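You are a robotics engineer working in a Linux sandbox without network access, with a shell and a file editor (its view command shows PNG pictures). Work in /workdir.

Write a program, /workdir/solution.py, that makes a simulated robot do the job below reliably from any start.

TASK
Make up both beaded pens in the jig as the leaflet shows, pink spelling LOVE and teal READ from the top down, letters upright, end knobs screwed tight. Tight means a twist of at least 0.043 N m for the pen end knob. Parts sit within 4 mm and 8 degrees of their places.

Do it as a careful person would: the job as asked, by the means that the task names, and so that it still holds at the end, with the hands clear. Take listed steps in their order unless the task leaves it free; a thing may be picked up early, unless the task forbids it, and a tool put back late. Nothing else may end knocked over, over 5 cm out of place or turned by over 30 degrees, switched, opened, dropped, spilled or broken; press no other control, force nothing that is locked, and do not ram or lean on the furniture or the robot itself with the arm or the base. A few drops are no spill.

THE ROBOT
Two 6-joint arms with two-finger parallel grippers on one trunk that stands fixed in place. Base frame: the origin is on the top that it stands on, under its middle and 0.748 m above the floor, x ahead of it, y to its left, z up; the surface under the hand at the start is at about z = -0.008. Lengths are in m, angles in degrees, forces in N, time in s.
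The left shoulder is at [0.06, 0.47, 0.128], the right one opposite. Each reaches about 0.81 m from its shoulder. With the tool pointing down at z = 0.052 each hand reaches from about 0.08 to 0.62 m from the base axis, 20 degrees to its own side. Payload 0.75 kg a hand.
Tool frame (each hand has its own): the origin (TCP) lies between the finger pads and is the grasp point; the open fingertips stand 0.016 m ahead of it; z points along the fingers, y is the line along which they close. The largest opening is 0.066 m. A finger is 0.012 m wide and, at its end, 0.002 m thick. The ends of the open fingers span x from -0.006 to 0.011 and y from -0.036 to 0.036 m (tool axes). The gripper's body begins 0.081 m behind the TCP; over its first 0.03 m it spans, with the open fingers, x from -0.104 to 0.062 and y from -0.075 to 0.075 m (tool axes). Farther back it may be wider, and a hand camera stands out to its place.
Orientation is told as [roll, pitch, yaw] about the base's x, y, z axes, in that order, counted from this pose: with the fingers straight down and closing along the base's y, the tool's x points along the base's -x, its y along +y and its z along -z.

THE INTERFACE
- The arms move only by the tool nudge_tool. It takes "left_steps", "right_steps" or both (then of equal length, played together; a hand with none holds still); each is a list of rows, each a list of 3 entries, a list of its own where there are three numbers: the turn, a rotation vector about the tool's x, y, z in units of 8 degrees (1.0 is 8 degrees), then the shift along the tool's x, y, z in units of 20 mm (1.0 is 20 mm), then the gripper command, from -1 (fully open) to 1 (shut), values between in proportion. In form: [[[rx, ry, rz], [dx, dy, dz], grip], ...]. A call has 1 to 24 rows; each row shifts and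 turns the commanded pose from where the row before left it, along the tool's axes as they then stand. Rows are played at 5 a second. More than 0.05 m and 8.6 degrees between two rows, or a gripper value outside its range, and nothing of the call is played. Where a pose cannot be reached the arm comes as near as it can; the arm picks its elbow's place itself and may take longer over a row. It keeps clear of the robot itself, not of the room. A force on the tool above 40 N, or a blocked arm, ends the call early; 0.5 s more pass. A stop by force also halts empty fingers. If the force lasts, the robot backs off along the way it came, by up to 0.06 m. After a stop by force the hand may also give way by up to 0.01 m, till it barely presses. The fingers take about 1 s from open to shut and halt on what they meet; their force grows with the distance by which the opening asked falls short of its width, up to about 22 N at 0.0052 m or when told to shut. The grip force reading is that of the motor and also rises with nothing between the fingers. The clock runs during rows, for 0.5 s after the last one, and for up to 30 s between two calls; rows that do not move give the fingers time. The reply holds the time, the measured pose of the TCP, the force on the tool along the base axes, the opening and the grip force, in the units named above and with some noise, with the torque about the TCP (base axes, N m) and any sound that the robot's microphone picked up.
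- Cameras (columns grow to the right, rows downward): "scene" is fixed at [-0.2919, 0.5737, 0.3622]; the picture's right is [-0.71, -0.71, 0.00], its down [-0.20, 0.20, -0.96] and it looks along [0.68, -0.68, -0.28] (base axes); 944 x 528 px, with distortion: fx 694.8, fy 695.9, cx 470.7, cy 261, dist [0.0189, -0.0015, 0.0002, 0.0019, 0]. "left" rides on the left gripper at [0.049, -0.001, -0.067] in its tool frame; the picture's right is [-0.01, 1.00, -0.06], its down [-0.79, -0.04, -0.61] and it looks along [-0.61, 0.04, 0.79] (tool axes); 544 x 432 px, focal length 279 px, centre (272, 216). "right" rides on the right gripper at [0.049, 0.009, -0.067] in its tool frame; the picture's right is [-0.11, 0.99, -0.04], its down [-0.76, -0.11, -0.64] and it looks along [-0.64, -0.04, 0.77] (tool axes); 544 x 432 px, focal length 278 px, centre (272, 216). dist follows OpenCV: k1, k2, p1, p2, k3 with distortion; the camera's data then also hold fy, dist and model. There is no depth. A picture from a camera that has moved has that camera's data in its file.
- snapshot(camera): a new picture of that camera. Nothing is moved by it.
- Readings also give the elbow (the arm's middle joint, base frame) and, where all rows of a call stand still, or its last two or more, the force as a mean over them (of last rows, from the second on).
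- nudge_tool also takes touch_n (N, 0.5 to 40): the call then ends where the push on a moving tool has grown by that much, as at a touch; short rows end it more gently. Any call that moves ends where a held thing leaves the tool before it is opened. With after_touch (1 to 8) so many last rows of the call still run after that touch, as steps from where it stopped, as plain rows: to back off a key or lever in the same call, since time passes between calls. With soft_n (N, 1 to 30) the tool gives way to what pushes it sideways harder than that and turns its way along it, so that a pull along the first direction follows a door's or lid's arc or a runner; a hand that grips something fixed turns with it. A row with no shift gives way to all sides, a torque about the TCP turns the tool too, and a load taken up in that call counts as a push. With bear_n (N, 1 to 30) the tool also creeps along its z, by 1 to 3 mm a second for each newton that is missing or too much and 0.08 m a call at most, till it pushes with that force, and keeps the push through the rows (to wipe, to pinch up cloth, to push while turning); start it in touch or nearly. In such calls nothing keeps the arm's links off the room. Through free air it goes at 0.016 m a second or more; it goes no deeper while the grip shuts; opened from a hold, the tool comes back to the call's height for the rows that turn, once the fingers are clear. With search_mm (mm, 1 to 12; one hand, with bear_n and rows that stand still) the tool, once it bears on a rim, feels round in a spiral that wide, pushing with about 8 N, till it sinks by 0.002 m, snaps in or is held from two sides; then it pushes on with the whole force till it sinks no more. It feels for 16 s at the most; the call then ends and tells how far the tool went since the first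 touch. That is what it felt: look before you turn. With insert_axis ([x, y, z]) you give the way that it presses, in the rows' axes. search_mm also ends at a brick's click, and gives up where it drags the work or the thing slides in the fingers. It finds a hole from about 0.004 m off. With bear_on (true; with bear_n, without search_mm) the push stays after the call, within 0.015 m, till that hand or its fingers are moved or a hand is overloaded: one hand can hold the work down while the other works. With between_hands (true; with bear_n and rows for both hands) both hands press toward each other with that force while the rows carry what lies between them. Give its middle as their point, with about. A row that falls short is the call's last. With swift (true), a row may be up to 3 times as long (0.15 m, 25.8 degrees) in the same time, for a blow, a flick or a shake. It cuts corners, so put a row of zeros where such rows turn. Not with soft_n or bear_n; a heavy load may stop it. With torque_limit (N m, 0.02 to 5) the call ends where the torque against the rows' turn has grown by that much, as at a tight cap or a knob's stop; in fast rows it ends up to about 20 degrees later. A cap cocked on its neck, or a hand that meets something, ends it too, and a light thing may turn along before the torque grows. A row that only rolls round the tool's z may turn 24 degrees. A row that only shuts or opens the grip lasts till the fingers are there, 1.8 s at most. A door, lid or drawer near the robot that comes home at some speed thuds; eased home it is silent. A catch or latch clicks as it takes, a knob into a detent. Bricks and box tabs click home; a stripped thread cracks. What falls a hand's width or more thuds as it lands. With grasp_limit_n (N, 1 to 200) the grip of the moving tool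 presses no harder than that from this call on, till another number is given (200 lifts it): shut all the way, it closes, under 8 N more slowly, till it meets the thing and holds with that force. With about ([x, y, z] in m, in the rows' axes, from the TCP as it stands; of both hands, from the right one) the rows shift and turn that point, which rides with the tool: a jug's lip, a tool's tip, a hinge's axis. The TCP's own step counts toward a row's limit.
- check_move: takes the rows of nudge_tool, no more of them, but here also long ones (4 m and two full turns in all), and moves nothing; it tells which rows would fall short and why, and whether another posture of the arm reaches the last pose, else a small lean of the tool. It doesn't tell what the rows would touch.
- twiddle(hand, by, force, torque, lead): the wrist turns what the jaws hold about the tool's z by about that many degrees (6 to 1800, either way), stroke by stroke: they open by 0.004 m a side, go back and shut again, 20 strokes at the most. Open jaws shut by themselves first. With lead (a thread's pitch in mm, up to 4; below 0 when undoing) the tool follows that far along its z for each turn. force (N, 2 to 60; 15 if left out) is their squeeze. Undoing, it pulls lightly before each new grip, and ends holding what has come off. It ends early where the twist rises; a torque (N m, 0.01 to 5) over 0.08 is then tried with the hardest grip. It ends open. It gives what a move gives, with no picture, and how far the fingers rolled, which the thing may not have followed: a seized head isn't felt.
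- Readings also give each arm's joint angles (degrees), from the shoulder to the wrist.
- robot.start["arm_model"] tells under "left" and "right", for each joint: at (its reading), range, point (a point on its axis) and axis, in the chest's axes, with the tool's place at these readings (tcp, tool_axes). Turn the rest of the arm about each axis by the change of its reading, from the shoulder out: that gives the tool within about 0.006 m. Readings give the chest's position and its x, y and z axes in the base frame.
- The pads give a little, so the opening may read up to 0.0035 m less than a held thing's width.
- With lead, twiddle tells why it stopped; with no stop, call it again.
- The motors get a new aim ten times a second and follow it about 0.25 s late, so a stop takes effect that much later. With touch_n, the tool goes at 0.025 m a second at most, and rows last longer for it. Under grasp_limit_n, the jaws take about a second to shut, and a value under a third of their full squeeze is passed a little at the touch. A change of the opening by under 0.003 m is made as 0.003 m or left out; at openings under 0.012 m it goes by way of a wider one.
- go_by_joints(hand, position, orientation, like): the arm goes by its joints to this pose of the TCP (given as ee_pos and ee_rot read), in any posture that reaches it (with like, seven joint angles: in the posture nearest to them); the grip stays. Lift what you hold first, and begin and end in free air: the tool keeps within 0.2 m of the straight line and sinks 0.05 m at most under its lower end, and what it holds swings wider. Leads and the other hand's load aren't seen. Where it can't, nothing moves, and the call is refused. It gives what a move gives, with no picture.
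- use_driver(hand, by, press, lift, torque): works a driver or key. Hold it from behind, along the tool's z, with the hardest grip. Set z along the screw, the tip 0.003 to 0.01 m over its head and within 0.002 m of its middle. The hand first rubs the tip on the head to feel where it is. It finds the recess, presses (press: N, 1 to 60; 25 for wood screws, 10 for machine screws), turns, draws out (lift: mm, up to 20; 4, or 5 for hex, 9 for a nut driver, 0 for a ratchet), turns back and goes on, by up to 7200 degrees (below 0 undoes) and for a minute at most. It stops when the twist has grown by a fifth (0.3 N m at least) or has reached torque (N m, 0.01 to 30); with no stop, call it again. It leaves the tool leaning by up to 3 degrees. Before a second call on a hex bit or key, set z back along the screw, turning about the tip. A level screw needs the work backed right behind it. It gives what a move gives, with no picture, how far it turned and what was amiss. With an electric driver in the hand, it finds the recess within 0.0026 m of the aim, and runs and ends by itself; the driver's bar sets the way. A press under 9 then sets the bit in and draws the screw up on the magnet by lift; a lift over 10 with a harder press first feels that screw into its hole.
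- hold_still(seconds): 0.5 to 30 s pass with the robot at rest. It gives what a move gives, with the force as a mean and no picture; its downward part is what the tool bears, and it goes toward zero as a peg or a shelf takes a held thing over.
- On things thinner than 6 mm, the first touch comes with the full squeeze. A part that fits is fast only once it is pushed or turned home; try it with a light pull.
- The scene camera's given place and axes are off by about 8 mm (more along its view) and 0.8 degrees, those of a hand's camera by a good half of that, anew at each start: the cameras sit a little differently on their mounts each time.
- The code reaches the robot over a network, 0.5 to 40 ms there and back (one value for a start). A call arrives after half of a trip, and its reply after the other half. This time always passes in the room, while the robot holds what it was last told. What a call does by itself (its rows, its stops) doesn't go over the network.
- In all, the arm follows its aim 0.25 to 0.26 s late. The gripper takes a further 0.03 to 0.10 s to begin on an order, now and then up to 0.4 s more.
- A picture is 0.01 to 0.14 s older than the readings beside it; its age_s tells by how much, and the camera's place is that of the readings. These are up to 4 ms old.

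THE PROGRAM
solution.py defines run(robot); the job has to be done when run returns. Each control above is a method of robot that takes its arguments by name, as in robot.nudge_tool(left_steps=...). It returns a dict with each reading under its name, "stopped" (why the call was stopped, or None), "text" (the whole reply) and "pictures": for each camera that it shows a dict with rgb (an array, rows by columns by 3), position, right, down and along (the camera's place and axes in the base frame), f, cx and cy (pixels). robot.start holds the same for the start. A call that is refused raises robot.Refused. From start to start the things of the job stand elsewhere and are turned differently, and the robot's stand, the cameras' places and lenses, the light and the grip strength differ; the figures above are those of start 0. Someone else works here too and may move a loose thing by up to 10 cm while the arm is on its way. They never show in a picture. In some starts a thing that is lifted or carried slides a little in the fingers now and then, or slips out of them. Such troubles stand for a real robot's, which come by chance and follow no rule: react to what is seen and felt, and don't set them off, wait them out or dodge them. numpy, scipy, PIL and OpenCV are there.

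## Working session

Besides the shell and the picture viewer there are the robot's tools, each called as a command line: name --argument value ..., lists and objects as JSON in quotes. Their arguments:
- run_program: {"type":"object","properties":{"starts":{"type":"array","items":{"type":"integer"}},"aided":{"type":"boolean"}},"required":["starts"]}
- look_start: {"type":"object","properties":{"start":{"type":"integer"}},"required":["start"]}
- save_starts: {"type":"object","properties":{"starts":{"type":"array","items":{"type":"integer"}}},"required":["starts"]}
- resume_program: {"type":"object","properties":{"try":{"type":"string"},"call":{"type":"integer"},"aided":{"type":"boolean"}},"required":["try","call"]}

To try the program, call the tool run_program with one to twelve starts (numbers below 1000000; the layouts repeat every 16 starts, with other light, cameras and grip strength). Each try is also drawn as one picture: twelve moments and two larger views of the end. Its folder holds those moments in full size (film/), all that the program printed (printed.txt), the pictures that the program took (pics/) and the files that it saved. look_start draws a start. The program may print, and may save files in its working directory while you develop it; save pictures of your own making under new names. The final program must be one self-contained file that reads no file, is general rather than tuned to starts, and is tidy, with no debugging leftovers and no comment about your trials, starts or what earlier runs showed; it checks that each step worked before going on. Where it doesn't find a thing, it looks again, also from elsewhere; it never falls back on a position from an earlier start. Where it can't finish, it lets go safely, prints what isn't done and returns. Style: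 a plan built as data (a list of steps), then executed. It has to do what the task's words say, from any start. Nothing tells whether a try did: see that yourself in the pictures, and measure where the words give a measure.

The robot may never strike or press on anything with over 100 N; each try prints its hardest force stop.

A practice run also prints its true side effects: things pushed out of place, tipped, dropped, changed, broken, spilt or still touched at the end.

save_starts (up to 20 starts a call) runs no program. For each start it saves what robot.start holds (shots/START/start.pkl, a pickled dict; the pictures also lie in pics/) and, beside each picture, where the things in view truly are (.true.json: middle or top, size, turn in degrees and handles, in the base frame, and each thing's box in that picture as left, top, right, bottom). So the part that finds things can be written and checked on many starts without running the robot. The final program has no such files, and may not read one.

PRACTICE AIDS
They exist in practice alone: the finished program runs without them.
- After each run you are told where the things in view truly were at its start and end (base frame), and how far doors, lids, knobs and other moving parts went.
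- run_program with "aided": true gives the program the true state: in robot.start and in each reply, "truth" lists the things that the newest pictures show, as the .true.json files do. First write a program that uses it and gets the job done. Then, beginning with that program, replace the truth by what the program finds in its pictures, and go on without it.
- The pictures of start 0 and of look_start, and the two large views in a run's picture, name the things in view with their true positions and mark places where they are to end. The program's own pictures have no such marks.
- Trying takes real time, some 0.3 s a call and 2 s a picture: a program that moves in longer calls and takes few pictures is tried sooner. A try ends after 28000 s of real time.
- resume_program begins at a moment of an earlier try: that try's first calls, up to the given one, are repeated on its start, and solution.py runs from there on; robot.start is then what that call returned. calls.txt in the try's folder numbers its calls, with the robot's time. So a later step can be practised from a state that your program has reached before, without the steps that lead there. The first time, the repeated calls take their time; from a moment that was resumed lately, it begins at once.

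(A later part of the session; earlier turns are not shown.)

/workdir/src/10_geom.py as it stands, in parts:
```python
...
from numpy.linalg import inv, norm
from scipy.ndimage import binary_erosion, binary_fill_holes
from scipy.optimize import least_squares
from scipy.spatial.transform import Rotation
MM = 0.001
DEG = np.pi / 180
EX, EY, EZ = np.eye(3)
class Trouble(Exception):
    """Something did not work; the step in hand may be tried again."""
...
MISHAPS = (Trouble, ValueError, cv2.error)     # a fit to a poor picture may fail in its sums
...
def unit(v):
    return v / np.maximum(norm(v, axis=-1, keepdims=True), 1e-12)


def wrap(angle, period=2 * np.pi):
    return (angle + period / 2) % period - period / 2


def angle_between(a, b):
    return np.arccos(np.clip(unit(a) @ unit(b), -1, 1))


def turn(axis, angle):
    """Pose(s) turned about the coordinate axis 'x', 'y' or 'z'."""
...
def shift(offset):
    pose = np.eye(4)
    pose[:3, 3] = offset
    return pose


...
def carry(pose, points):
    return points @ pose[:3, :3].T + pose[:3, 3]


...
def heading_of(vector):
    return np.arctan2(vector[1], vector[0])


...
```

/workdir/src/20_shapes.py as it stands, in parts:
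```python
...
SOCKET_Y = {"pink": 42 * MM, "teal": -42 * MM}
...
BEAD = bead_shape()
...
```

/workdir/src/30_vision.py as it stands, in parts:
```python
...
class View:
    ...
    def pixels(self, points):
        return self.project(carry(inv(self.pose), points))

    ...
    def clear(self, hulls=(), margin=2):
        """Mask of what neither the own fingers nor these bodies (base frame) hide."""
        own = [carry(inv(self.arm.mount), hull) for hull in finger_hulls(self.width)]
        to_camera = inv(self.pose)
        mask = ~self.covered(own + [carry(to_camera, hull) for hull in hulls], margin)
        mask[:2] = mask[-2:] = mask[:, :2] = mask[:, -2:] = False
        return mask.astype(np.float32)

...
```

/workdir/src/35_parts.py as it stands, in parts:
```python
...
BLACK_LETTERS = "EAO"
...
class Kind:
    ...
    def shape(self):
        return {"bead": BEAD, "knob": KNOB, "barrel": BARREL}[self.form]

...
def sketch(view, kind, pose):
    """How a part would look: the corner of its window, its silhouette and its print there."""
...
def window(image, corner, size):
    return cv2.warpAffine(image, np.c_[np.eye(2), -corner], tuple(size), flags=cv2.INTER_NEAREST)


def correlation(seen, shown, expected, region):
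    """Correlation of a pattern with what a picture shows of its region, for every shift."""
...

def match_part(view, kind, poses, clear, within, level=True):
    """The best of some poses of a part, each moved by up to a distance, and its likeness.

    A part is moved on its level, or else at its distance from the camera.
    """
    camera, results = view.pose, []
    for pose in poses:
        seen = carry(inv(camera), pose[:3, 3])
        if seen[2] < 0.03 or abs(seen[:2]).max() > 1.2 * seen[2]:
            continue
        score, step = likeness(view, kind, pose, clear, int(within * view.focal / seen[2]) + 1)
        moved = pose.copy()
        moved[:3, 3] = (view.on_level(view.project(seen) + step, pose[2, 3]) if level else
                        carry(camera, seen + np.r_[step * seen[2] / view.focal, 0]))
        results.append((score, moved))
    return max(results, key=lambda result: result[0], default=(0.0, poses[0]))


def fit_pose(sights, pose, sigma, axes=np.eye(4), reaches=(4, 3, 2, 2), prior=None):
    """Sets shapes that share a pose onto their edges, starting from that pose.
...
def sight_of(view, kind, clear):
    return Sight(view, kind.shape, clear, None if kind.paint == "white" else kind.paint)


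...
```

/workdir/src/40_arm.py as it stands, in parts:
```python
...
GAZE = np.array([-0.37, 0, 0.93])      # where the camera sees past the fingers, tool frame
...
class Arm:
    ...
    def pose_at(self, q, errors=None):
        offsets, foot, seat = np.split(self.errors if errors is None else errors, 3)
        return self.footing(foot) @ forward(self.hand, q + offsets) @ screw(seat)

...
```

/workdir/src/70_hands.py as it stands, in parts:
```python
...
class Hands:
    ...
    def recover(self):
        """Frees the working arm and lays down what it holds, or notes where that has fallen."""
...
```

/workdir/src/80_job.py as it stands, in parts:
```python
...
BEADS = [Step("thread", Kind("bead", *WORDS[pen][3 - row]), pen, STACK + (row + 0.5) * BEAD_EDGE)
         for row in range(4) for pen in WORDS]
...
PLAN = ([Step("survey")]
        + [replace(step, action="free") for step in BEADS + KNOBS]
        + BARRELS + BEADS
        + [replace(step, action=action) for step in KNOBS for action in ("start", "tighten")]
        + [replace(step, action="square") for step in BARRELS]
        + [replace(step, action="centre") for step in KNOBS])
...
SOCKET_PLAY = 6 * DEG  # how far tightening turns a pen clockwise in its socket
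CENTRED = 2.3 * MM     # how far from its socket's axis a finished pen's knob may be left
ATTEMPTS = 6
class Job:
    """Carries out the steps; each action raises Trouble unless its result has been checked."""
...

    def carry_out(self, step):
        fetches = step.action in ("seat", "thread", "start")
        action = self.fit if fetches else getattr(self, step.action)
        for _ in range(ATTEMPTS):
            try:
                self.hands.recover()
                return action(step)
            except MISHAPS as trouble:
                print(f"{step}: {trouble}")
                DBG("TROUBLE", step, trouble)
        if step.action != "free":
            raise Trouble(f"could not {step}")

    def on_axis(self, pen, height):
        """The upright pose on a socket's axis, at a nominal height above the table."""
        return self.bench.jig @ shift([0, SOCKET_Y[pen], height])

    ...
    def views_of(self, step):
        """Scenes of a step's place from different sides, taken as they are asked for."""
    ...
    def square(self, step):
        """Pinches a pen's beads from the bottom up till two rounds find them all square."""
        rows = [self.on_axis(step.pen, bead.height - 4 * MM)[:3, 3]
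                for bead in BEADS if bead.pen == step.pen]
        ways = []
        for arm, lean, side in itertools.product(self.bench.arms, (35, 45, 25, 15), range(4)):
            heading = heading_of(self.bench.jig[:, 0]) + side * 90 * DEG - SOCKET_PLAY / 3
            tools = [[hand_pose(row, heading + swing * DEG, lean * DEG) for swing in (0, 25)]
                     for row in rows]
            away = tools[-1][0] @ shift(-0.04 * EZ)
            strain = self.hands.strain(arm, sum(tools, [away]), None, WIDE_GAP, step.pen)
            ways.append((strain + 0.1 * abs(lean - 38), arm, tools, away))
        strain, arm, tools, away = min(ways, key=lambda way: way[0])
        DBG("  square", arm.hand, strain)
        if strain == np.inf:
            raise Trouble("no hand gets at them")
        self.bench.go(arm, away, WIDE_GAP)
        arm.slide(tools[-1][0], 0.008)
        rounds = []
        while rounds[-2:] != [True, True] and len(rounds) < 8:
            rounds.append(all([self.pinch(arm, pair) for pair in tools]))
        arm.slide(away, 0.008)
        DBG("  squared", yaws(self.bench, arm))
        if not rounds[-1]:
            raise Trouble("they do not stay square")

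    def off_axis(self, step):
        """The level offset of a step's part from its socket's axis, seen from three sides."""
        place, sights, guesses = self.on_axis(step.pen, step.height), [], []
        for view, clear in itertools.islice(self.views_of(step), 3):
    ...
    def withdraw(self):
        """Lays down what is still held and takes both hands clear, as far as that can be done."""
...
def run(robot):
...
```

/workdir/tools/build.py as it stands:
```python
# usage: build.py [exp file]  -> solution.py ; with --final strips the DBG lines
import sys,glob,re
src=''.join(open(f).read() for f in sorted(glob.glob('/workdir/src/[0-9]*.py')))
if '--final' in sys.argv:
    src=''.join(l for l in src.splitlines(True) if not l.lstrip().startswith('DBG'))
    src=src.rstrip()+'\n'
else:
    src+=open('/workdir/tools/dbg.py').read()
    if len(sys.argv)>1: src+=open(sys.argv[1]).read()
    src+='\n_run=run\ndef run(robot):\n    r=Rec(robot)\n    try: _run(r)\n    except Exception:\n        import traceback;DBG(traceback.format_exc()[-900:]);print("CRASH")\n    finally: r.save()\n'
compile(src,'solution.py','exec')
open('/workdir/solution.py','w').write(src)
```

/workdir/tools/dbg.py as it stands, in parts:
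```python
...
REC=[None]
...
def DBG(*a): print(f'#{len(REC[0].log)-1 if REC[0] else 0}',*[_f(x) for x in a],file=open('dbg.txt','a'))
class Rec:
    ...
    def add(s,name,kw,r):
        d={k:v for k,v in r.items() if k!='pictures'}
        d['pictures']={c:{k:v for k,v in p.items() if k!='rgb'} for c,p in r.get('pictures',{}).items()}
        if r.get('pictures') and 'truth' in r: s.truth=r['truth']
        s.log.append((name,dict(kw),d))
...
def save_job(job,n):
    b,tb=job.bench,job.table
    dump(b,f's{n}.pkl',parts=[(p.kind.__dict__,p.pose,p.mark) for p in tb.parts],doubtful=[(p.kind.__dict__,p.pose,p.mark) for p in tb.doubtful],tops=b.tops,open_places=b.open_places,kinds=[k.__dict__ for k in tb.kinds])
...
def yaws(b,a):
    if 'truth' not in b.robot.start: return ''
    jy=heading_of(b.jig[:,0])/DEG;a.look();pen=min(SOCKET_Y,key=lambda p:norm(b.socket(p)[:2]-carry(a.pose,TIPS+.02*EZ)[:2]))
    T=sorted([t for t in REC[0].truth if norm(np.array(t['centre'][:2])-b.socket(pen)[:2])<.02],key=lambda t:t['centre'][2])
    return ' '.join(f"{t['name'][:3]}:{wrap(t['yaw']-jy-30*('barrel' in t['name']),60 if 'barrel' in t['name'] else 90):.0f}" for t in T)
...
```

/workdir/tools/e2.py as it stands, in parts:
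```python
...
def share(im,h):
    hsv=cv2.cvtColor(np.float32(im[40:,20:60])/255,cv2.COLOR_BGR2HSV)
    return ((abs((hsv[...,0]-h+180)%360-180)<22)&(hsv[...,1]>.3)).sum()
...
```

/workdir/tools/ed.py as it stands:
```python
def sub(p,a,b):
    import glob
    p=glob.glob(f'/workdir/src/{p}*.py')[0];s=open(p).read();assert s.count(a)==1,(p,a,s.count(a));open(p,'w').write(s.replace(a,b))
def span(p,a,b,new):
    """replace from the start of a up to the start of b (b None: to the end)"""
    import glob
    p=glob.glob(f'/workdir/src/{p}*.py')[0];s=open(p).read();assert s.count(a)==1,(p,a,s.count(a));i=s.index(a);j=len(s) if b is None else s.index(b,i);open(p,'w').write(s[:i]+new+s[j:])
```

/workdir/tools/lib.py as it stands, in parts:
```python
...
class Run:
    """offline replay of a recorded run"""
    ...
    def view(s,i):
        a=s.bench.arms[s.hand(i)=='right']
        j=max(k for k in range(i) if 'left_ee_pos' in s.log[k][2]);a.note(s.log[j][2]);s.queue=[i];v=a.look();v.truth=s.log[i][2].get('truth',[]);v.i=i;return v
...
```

View /workdir/v/a.png

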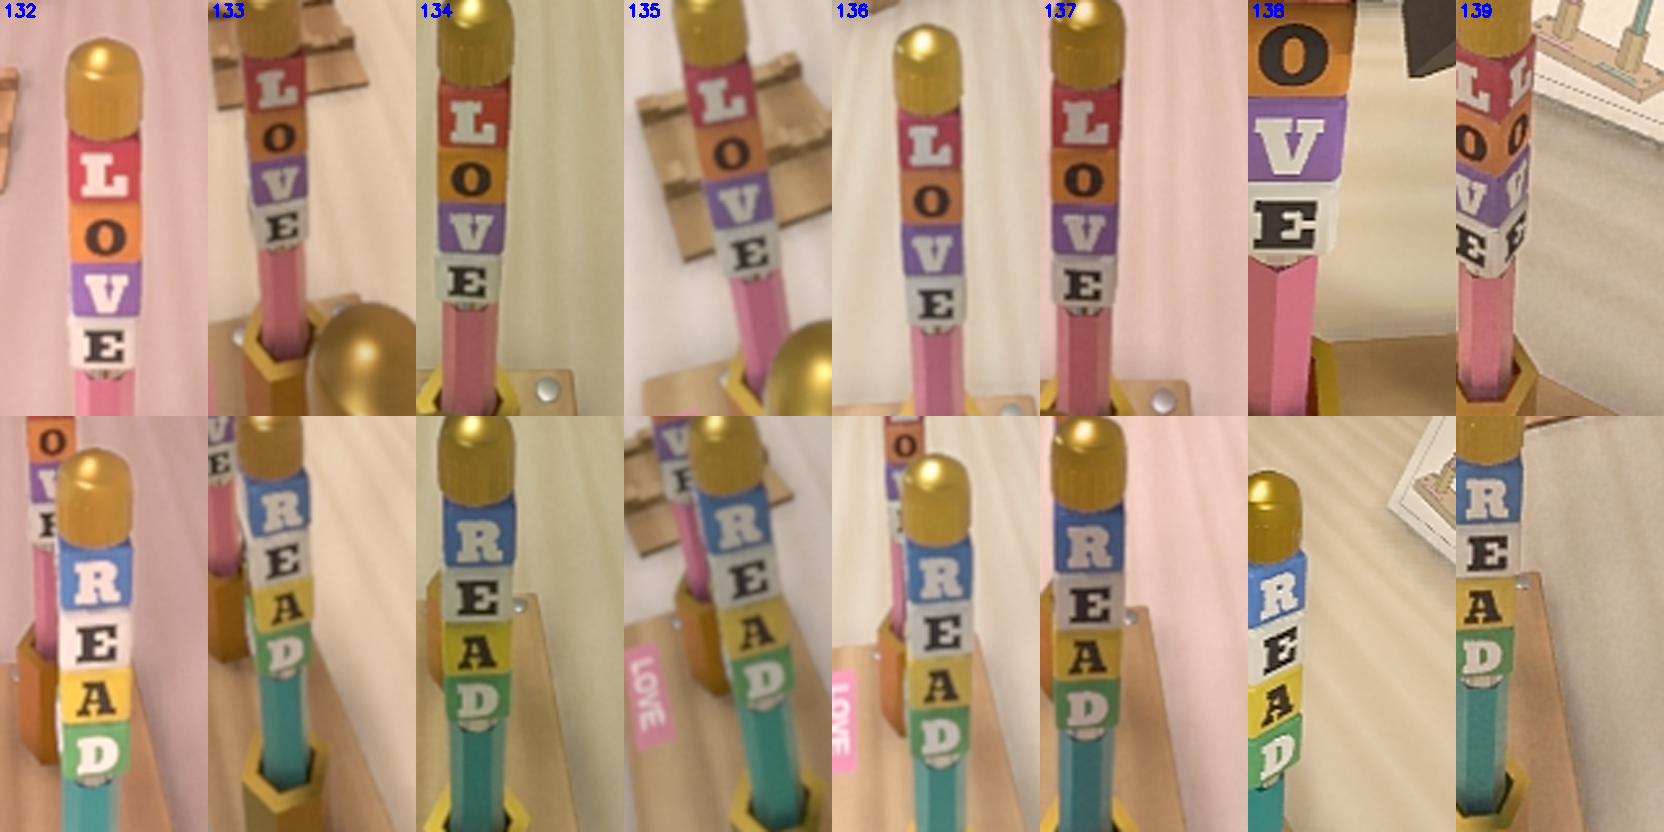

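View /workdir/v/b.png

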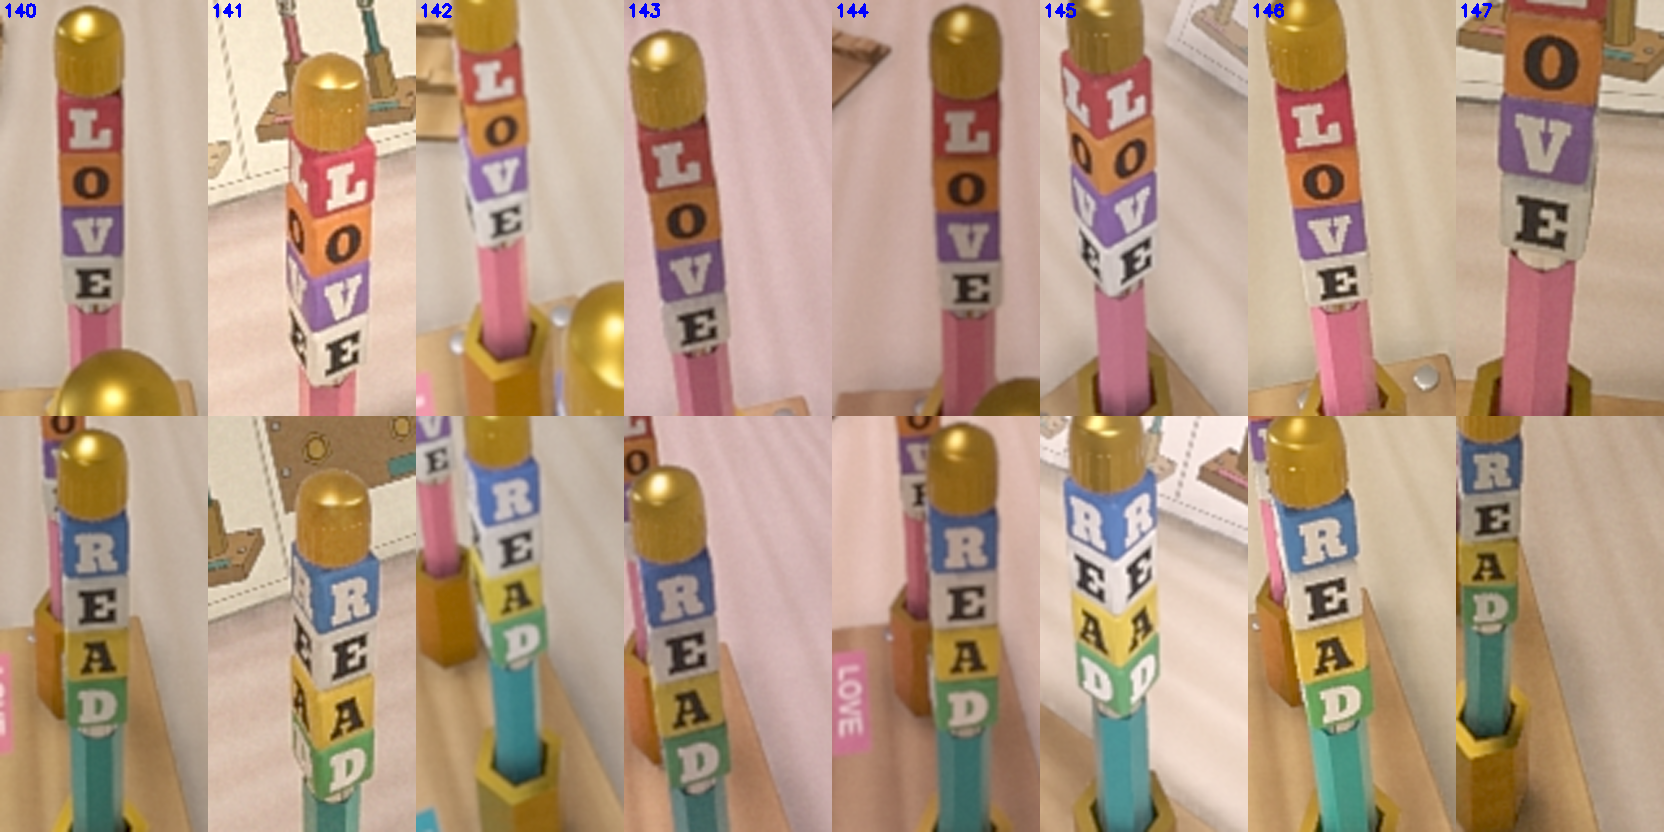

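```bash
cd /workdir && python - <<'E'
import glob,os,cv2,pickle,numpy as np
num=lambda f:int(os.path.basename(f).split('_')[0]);rows=[]
for d in ('043_start138','044_start147'):
    F=sorted(glob.glob(f'runs/{d}/pics/*.png'),key=num)[-7:]
    rows.append(np.hstack([cv2.putText(cv2.resize(cv2.imread(f)[::-1,::-1][240:425,195:315],None,fx=2,fy=2,interpolation=cv2.INTER_CUBIC),d[-3:]+' '+os.path.basename(f)[:6],(3,16),0,.55,(255,0,0),2) for f in F]))
cv2.imwrite('v/a.png',np.vstack(rows))
L=pickle.load(open('tools/layouts.pkl','rb'))
Y={132:[172,171,-7,-8,83,80,-98,-7],133:[91,-90,90,0],134:[89,-1,179,-91,-90,89,178,-1],135:[3,-177,-87,-87,94,3,94,3],136:[94,4,-85,-175,-175,4,-175],
137:[84,85,-5,-94,175,-95,-95,85],139:[90,0,-89,-180,-88,92,1,-179],140:[-177,-177,-87,3,-178,-178,-178,-87],141:[-89,1,91,-1,177,-93,87,-4],142:[-81,8,8,-86,94],
143:[92,92,-179,-179,0,89,179,90],144:[91,-90,0,89,91,179,180,89],145:[-178,1,1,-179,-178,-88,-88,93],146:[-6,-5,172,175,86,177,-93,-90],147:[90,-180,-87,93,-91,86,4,-87]}
H={}
for f in glob.glob('runs/*/s2.pkl'):
    j=pickle.load(open(f,'rb'))['jig'];H.setdefault(int(f.split('start')[1].split('/')[0])%16,[]).append(np.degrees(np.arctan2(j[1,0],j[0,0])))
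for s,y in Y.items():
    h=np.median(H[s%16]);print(s,round(h,1),np.round((np.array(y)-h+45)%90-45).astype(int))
E
grep -A60 "STEP 25" runs/039_start115/dbg.txt | cut -c1-150; tail -100 runs/044_start147/calls.txt | awk '{printf "%s ", substr($4,1,1)}'
```

```text
132 -6.1 [-2 -3 -1 -2 -1 -4 -2 -1]
133 0.6 [ 0 -1 -1 -1]
134 1.0 [-2 -2 -2 -2 -1 -2 -3 -2]
135 5.5 [-2 -2 -2 -2 -1 -2 -1 -2]
136 5.9 [-2 -2 -1 -1 -1 -2 -1]
137 -3.2 [-3 -2 -2 -1 -2 -2 -2 -2]
139 2.6 [-3 -3 -2 -3 -1 -1 -2 -2]
140 4.8 [-2 -2 -2 -2 -3 -3 -3 -2]
141 -1.1 [ 2  2  2  0 -2 -2 -2 -3]
142 4.5 [5 4 4 0 0]
143 0.8 [ 1  1  0  0 -1 -2 -2 -1]
144 1.1 [ 0 -1 -1 -2  0 -2 -1 -2]
145 3.0 [-1 -2 -2 -2 -1 -1 -1  0]
146 -3.1 [-3 -2 -5 -2 -1  0  0  3]
147 5.7 [ -6  -6  -3  -3  -7 -10  -2  -3]
#1594 STEP 25 square the beads (pink pen)
#1594   square left 2.339
#1604   pinch 14.111 [-0.3 0.1 0.3] pin:-6 whi:-1 pur:-1 ora:-1 red:-11 pen:33
#1609   pinch 14.111 [1. -2.4 0.] pin:-6 whi:-1 pur:-3 ora:-2 red:-11 pen:33
#1616   pinch 14.312 [-1. -0.4 -0.6] pin:-6 whi:-1 pur:-3 ora:-2 red:-10 pen:33
#1623   pinch 14.312 [0.4 -0.7 -0.3] pin:-6 whi:-1 pur:-3 ora:-2 red:-1 pen:33
#1630   pinch 14.312 [0.5 0.7 1.3] pin:-6 whi:-3 pur:-3 ora:-3 red:-1 pen:33
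#1649   pinch 14.111 [0. -0.8 0.2] pin:-6 whi:-4 pur:0 ora:-1 red:0 pen:33
#1654   pinch 14.111 [-0.8 -1.1 0.3] pin:-3 whi:-2 pur:1 ora:-3 red:0 pen:36
#1661   pinch 14.512 [1.5 -0.8 -0.4] pin:-3 whi:-1 pur:2 ora:-2 red:-2 pen:36
#1664   squared pin:-3 whi:-1 pur:2 ora:-2 red:-2 pen:36
#1664 STEP 26 square the beads (teal pen)
#1664   square right 1.941
#1678   pinch 14.111 [-0.9 -2.2 0.9] tea:-3 gre:-1 yel:-3 whi:-4 blu:-4 pen:35
#1689   pinch 14.312 [1.7 2.1 -0.3] tea:-3 gre:-1 yel:-2 whi:-3 blu:-3 pen:35
#1702   pinch 14.111 [1.4 2.8 0.1] tea:-3 gre:-1 yel:-2 whi:-3 blu:-3 pen:35
#1717   pinch 14.111 [2. 2.1 0.6] tea:-3 gre:-1 yel:-2 whi:-2 blu:-2 pen:35
#1724   pinch 13.911 [-0.3 0.5 1.1] tea:-3 gre:-2 yel:-3 whi:-3 blu:-3 pen:36
#1735   pinch 14.111 [-0.3 -0.8 -0.6] tea:-3 gre:-2 yel:-2 whi:-2 blu:-2 pen:36
#1744   pinch 14.111 [1.2 2.4 -0.6] tea:-3 gre:-2 yel:-2 whi:-2 blu:-3 pen:36
#1751   pinch 14.312 [0.3 0.8 0.2] tea:-3 gre:-2 yel:-2 whi:-2 blu:-2 pen:36
#1754   squared tea:-3 gre:-2 yel:-2 whi:-2 blu:-2 pen:36
s n s n s n s n n n s n s n s n s n s n s n s n s n s n n n s n s n s n s n s n s n n n s n s n s n s n n n n n s n s n s n n n s n s n s n s n s n s n s n s n s n n n n n n s n s n s n s n s n s n n 
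```

View /workdir/v/a.png

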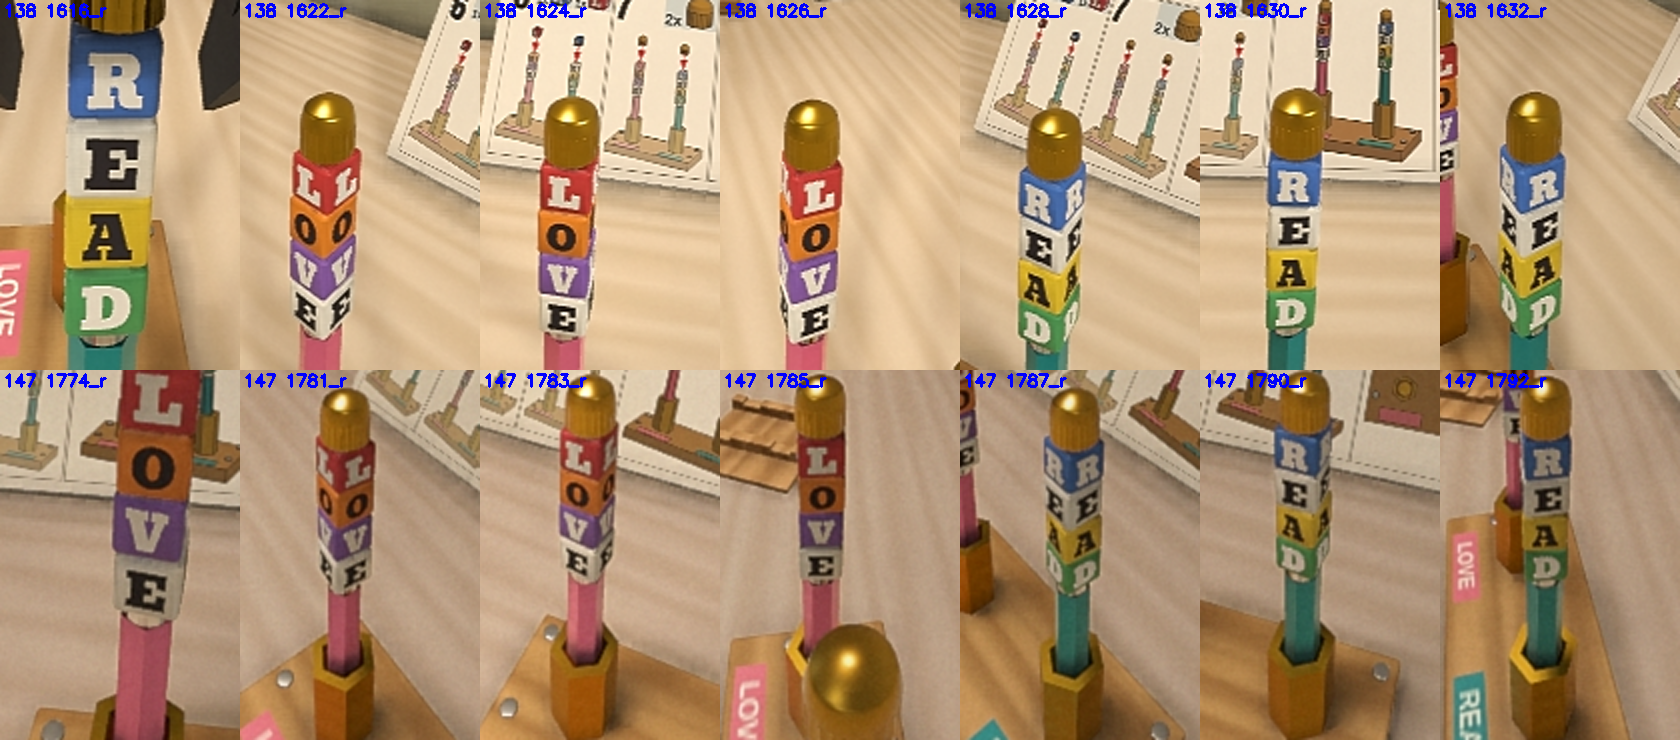

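```bash
cd /workdir && cp runs/039_start112/s26.pkl runs/042_start112/s26.pkl && cat > tools/t40.py <<'E'
exec(open('/workdir/tools/lib.py').read())
import re
R=Run('042_start112','s26.pkl');b=R.bench;jy=heading_of(b.jig[:,0])/DEG
ends=[int(m[1]) for m in re.finditer(r'#(\d+)\s+off axis',open(R.dir+'/dbg.txt').read())]
for e in ends[::2]:
    V=[R.view(i) for i in [i for i in R.snaps if i<=e][-3:]]
    pen=min(SOCKET_Y,key=lambda p:sum(angle_between(carry(b.jig,np.array([0,SOCKET_Y[p],.169]))-v.pose[:3,3],v.arm.pose_at(v.q)[:3,:3]@GAZE) for v in V))
    out=[]
    for st in [s for s in BEADS if s.pen==pen]:
        place=b.jig@shift([0,SOCKET_Y[pen],st.height])
        t=min([t for t in V[0].truth if 'bead' in t['name']],key=lambda t:norm(t['centre']-place[:3,3]))
        S=[sight_of(v,st.kind,v.clear()) for v in V];r=[]
        for y0 in (-12,0,8):
            G=[match_part(v,st.kind,[place@turn('z',y0*DEG)],v.clear(),6*MM,level=False)[1] for v in V]
            pose,fit=max([fit_pose(S,g,[4,4,1,.5,.5,15],prior=place) for g in G],key=lambda f:f[1].share())
            r.append(f"{heading_of(pose[:,0])/DEG-jy:.0f}")
        out.append(f"{st.kind.paint[:3]} {wrap(t['yaw']-jy,90):.0f}: {','.join(r)} ({fit.share():.2f})")
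    print(e,' | '.join(out))
E
python tools/t40.py
```

```text
10 whi -2: -7,-3,9 (0.38) | pur -2: -4,-3,-0 (0.51) | ora -2: -5,-1,4 (0.40) | red -2: -3,-2,4 (0.40)
50 whi -2: -7,-0,2 (0.45) | pur -2: -4,-2,0 (0.54) | ora -2: -5,-3,3 (0.37) | red -2: -6,-1,0 (0.45)
74 gre 2: -10,1,2 (0.50) | yel -1: -11,1,4 (0.52) | whi -0: -10,0,4 (0.45) | blu -2: -4,-3,1 (0.49)
99 gre 1: -10,-1,2 (0.55) | yel -1: -13,-1,3 (0.54) | whi -0: -7,0,2 (0.51) | blu -2: -5,-3,1 (0.48)
152 whi -2: -6,-3,9 (0.40) | pur -2: -4,-1,-0 (0.49) | ora -2: -7,0,2 (0.45) | red -2: -6,-2,2 (0.43)
177 whi -2: -13,-5,8 (0.38) | pur -2: -5,-1,-0 (0.49) | ora -2: -9,-1,5 (0.39) | red -2: -3,-3,4 (0.40)
241 gre -0: -9,1,3 (0.49) | yel -2: -5,-1,4 (0.43) | whi -2: -13,-1,3 (0.45) | blu -3: -6,-4,-1 (0.44)
278 gre -0: -10,1,2 (0.50) | yel -2: -5,-1,6 (0.43) | whi -2: -10,-0,8 (0.40) | blu -3: -7,-3,1 (0.36)
299 gre -0: -8,0,2 (0.48) | yel -2: -5,-2,1 (0.51) | whi -2: -12,-1,8 (0.42) | blu -3: -6,-3,2 (0.37)
353 whi -2: -11,-0,5 (0.44) | pur -2: -7,-3,3 (0.51) | ora -2: -4,-2,2 (0.42) | red -2: -4,-3,2 (0.40)
413 gre -0: -6,0,2 (0.54) | yel -2: -5,-1,0 (0.56) | whi -2: -15,1,13 (0.36) | blu -3: -6,-4,-1 (0.39)
438 gre -0: -9,1,2 (0.51) | yel -2: -5,-2,1 (0.56) | whi -2: -9,-2,8 (0.43) | blu -3: -7,-2,3 (0.34)
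492 whi -2: -9,3,6 (0.41) | pur -2: -9,-1,1 (0.55) | ora -2: -6,-2,2 (0.45) | red -2: -4,-1,1 (0.46)
544 gre -0: -7,1,3 (0.48) | yel -2: -10,-2,1 (0.53) | whi -2: -10,-2,5 (0.41) | blu -3: -5,-4,1 (0.39)
```

```bash
cd /workdir && python - <<'E'
s=open('tools/t40.py').read()
i=s.index("        S=[sight_of");j=s.index("    print(e")
s=s[:i]+'''        Y=np.arange(-21,22,3);C=[v.clear() for v in V]
        M=np.array([[match_part(v,st.kind,[place@turn('z',y*DEG)@shift(d*MM*unit(np.cross(EZ,v.pose[:3,2]))) for d in (0,.3)],c,6*MM,level=False)[0] for y in Y] for v,c in zip(V,C)]).mean(0)
        p=np.polyfit(Y,M,2)
        out.append(f"{st.kind.paint[:3]} {wrap(t['yaw']-jy,90):.0f}: {Y[M.argmax()]} {-p[1]/2/p[0]:.1f} ({M.max():.2f} {p[0]*100:.3f})")
'''+s[j:]
open('tools/t41.py','w').write(s)
E
time python tools/t41.py
```

```text
10 whi -2: -3 -1.9 (0.72 -0.052) | pur -2: -3 -1.7 (0.52 -0.018) | ora -2: -3 -1.7 (0.46 -0.014) | red -2: -3 -2.0 (0.66 -0.030)
50 whi -2: 0 0.5 (0.70 -0.044) | pur -2: -3 -0.0 (0.52 -0.021) | ora -2: 0 -3.4 (0.45 -0.018) | red -2: -3 -1.9 (0.67 -0.034)
74 gre 2: 0 -0.5 (0.42 -0.013) | yel -1: 12 2.3 (0.42 -0.009) | whi -0: 0 -1.1 (0.75 -0.049) | blu -2: 0 -0.5 (0.57 -0.021)
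99 gre 1: 0 0.1 (0.42 -0.015) | yel -1: 6 1.4 (0.42 -0.008) | whi -0: 0 -1.0 (0.76 -0.051) | blu -2: 0 -1.0 (0.58 -0.021)
152 whi -2: -3 -1.8 (0.70 -0.051) | pur -2: -3 -4.3 (0.51 -0.018) | ora -2: -15 -9.5 (0.45 -0.007) | red -2: -3 -1.7 (0.65 -0.030)
177 whi -2: -3 -1.6 (0.71 -0.053) | pur -2: -3 -2.2 (0.51 -0.017) | ora -2: -3 -2.8 (0.45 -0.009) | red -2: -3 -1.6 (0.66 -0.030)
241 gre -0: 6 3.7 (0.45 -0.012) | yel -2: 0 0.5 (0.40 -0.010) | whi -2: -3 -1.3 (0.79 -0.038) | blu -3: -3 -2.1 (0.60 -0.027)
278 gre -0: 6 3.1 (0.46 -0.014) | yel -2: 0 0.4 (0.40 -0.010) | whi -2: -3 -0.8 (0.79 -0.039) | blu -3: -3 -2.4 (0.60 -0.026)
299 gre -0: 6 3.9 (0.45 -0.013) | yel -2: 3 -0.9 (0.41 -0.012) | whi -2: -3 -1.5 (0.78 -0.038) | blu -3: -3 -2.2 (0.60 -0.024)
353 whi -2: -3 -1.8 (0.69 -0.050) | pur -2: -3 -2.0 (0.51 -0.018) | ora -2: -3 -2.2 (0.43 -0.010) | red -2: -3 -1.7 (0.66 -0.030)
413 gre -0: 0 3.9 (0.46 -0.016) | yel -2: 0 -3.0 (0.42 -0.011) | whi -2: -3 -1.1 (0.78 -0.037) | blu -3: -3 -2.0 (0.60 -0.026)
438 gre -0: 6 2.9 (0.45 -0.013) | yel -2: 3 -1.1 (0.42 -0.014) | whi -2: 0 -0.9 (0.78 -0.038) | blu -3: -3 -2.3 (0.60 -0.025)
492 whi -2: -3 -1.5 (0.71 -0.052) | pur -2: -3 -1.5 (0.50 -0.020) | ora -2: -3 -1.9 (0.45 -0.013) | red -2: -3 -2.0 (0.66 -0.029)
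544 gre -0: 6 3.1 (0.45 -0.012) | yel -2: 3 -0.0 (0.42 -0.014) | whi -2: -3 -0.8 (0.78 -0.040) | blu -3: -3 -1.9 (0.60 -0.025)
real	0m31.876s
user	0m31.367s
sys	0m0.246s
```

```bash
cd /workdir && python - <<'E'
s=open('tools/t40.py').read()
i=s.index("        S=[sight_of");j=s.index("    print(e")
s=s[:i]+'''        S=[(v,v.clear()) for v in V]
        out.append(f"{st.kind.paint[:3]} {wrap(t['yaw']-jy,90):.0f}: "+','.join(f"{wrap(skew_of(S,st.kind,place@turn('z',y*DEG))/DEG+y,90):.0f}" for y in (0,11)))
'''+s[j:]
s=s.replace("import re\n",'''import re
def skew_of(scenes, kind, pose, reach=10):
    def agreement(view, clear, pose):
        corner, body, ink = sketch(view, kind, pose)
        top = carry(pose, BEAD.corners[BEAD.corners[:, 2] > 0])
        cv2.fillConvexPoly(body, cv2.convexHull(np.int32(view.pixels(top) - corner + 0.5)), 0)
        shown, rgb = (window(image, corner - reach, np.add(body.shape[::-1], 2 * reach))
                      for image in (clear, view.raw))
        letters = 255 - rgb.max(2) if kind.letter in BLACK_LETTERS else rgb.min(2)
        return correlation(np.float32(letters / 100), shown, ink, cv2.erode(body, None)).max()
    return max(DEG * np.arange(-45, 45), key=lambda angle: sum(
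        agreement(*scene, pose @ turn("z", angle)) for scene in scenes))
''')
open('tools/t42.py','w').write(s)
E
time python tools/t42.py
```

```text
10 whi -2: -2,-2 | pur -2: -2,-2 | ora -2: -2,-2 | red -2: 0,0
50 whi -2: -3,-3 | pur -2: -1,-1 | ora -2: -5,-5 | red -2: -1,-1
74 gre 2: 2,2 | yel -1: 0,0 | whi -0: -2,-2 | blu -2: -5,-5
99 gre 1: 1,1 | yel -1: -1,-1 | whi -0: 1,1 | blu -2: -2,-2
152 whi -2: -2,-2 | pur -2: -4,-4 | ora -2: -4,-4 | red -2: -3,-3
177 whi -2: -3,-3 | pur -2: -3,-3 | ora -2: -4,-4 | red -2: -2,-2
241 gre -0: -1,-1 | yel -2: -3,-3 | whi -2: -2,-2 | blu -3: -3,-3
278 gre -0: 2,2 | yel -2: -3,-3 | whi -2: -1,-1 | blu -3: -4,-4
299 gre -0: 2,2 | yel -2: -5,-5 | whi -2: -4,-4 | blu -3: -4,-4
353 whi -2: -3,-3 | pur -2: -1,-1 | ora -2: -3,-3 | red -2: -2,-2
413 gre -0: -1,-1 | yel -2: -3,-3 | whi -2: -4,-4 | blu -3: -5,-5
438 gre -0: 1,1 | yel -2: -5,-5 | whi -2: -1,-1 | blu -3: -4,-4
492 whi -2: -3,-3 | pur -2: -4,-4 | ora -2: -4,-4 | red -2: -1,-1
544 gre -0: 1,1 | yel -2: -4,-4 | whi -2: -2,-2 | blu -3: -3,-3
real	1m50.681s
user	1m49.500s
sys	0m0.107s
```

```bash
cd /workdir && python - <<'E'
exec(open('/workdir/tools/ed.py').read())
sub('10','from scipy.ndimage import binary_erosion, binary_fill_holes\n','from scipy.ndimage import binary_erosion, binary_fill_holes, gaussian_filter1d\n')
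sub('35','''def match_part(''','''def skew_of(scenes, kind, pose):
    """How far a threaded bead is turned about its rod from a pose, as its letters tell."""
    def agreement(view, clear, pose, reach=10):
        corner, body, ink = sketch(view, kind, pose)
        top = view.pixels(carry(pose, BEAD.corners[BEAD.corners[:, 2] > 0]))
        cv2.fillConvexPoly(body, cv2.convexHull(np.int32(top - corner + 0.5)), 0)
        shown, rgb = (window(image, corner - reach, np.add(body.shape[::-1], 2 * reach))
                      for image in (clear, view.raw))
        letters = 255 - rgb.max(2) if kind.letter in BLACK_LETTERS else rgb.min(2)
        return correlation(np.float32(letters / 100), shown, ink, cv2.erode(body, None)).max()

    angles = DEG * np.arange(-45, 45)
    marks = [sum(agreement(*scene, guess) for scene in scenes)
             for guess in pose @ turn("z", angles)]
    return angles[gaussian_filter1d(marks, 3, mode="wrap").argmax()]


def match_part(''')
span('80','    def carry_out(self, step):','    def on_axis','''    def carry_out(self, step):
        """Tries a step till it has worked; tells whether it has."""
        fetches = step.action in ("seat", "thread", "start")
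        action = self.fit if fetches else getattr(self, step.action)
        for _ in range(ATTEMPTS):
            try:
                self.hands.recover()
                action(step)
                return True
            except MISHAPS as trouble:
                print(f"{step}: {trouble}")
                DBG("TROUBLE", step, trouble)
        return False

''')
span('80','def run(robot):',None,'''def run(robot):
    job, to_do = Job(robot), list(PLAN)
    for step in PLAN:
        DBG("STEP", PLAN.index(step), step); save_job(job, PLAN.index(step))
        if job.carry_out(step) or step.action == "free":
            to_do.remove(step)
        elif step.action not in ("square", "centre"):
            break
    job.withdraw()
    for step in to_do:
        print(f"Not done: {step}")
''')
sub('80','''        """Pinches a pen's beads from the bottom up till two rounds find them all square."""
        rows = [self.on_axis(step.pen, bead.height - 4 * MM)[:3, 3]
                for bead in BEADS if bead.pen == step.pen]
''','''        """Pinches a pen's beads from the bottom up till they feel square, and then looks."""
        beads = [bead for bead in BEADS if bead.pen == step.pen]
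        rows = [self.on_axis(step.pen, bead.height - 4 * MM)[:3, 3] for bead in beads]
''')
sub('80','''        DBG("  squared", yaws(self.bench, arm))
        if not rounds[-1]:
            raise Trouble("they do not stay square")
''','''        DBG("  squared", yaws(self.bench, arm))
        scenes = list(itertools.islice(self.views_of(beads[-1]), 4))
        skews = [skew_of(scenes, bead.kind, self.on_axis(step.pen, bead.height)) for bead in beads]
        DBG("  skews", np.array(skews) / DEG, len(scenes))
        if np.abs(skews).max() > SQUARE:
            raise Trouble("they are not all square yet")
''')
sub('80','''CENTRED = ''','''SQUARE = 6.5 * DEG     # how far a bead may be left turned against the jig
CENTRED = ''')
E
cat > exp/e18.py <<'E'

_square=Job.square
def _sq(self,step):
    if step not in self.begun or not hasattr(self,'m'+step.pen):
        setattr(self,'m'+step.pen,1);b=self.bench;jy=heading_of(b.jig[:,0])/DEG
        beads=[x for x in BEADS if x.pen==step.pen];scenes=list(itertools.islice(self.views_of(beads[-1]),4));P=[self.on_axis(step.pen,x.height) for x in beads]
        T=[wrap(min([t for t in REC[0].truth if 'bead' in t['name']],key=lambda t:norm(t['centre']-p[:3,3]))['yaw']-jy,90) for p in P]
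        DBG('  before',np.round(T),np.array([skew_of(scenes,x.kind,p) for x,p in zip(beads,P)])/DEG)
    return _square(self,step)
Job.square=_sq
E
python - <<'E'
s=open('tools/t42.py').read();i=s.index('def skew_of');j=s.index("R=Run")
open('tools/t43.py','w').write((s[:i]+s[j:]).replace('(0,11)','(0,)').replace('ends[::2]','ends[::5]'))
E
python tools/t43.py && python tools/build.py exp/e18.py
```

```text
10 whi -2: -3 | pur -2: -2 | ora -2: -3 | red -2: -2
93 gre 1: 0 | yel -1: -1 | whi -0: 0 | blu -2: -3
177 whi -2: -3 | pur -2: -3 | ora -2: -3 | red -2: -2
284 gre -0: 1 | yel -2: -3 | whi -2: -2 | blu -3: -4
413 gre -0: 0 | yel -2: -4 | whi -2: -3 | blu -3: -4
525 gre -0: 1 | yel -3: -3 | whi -2: -2 | blu -3: -4
```

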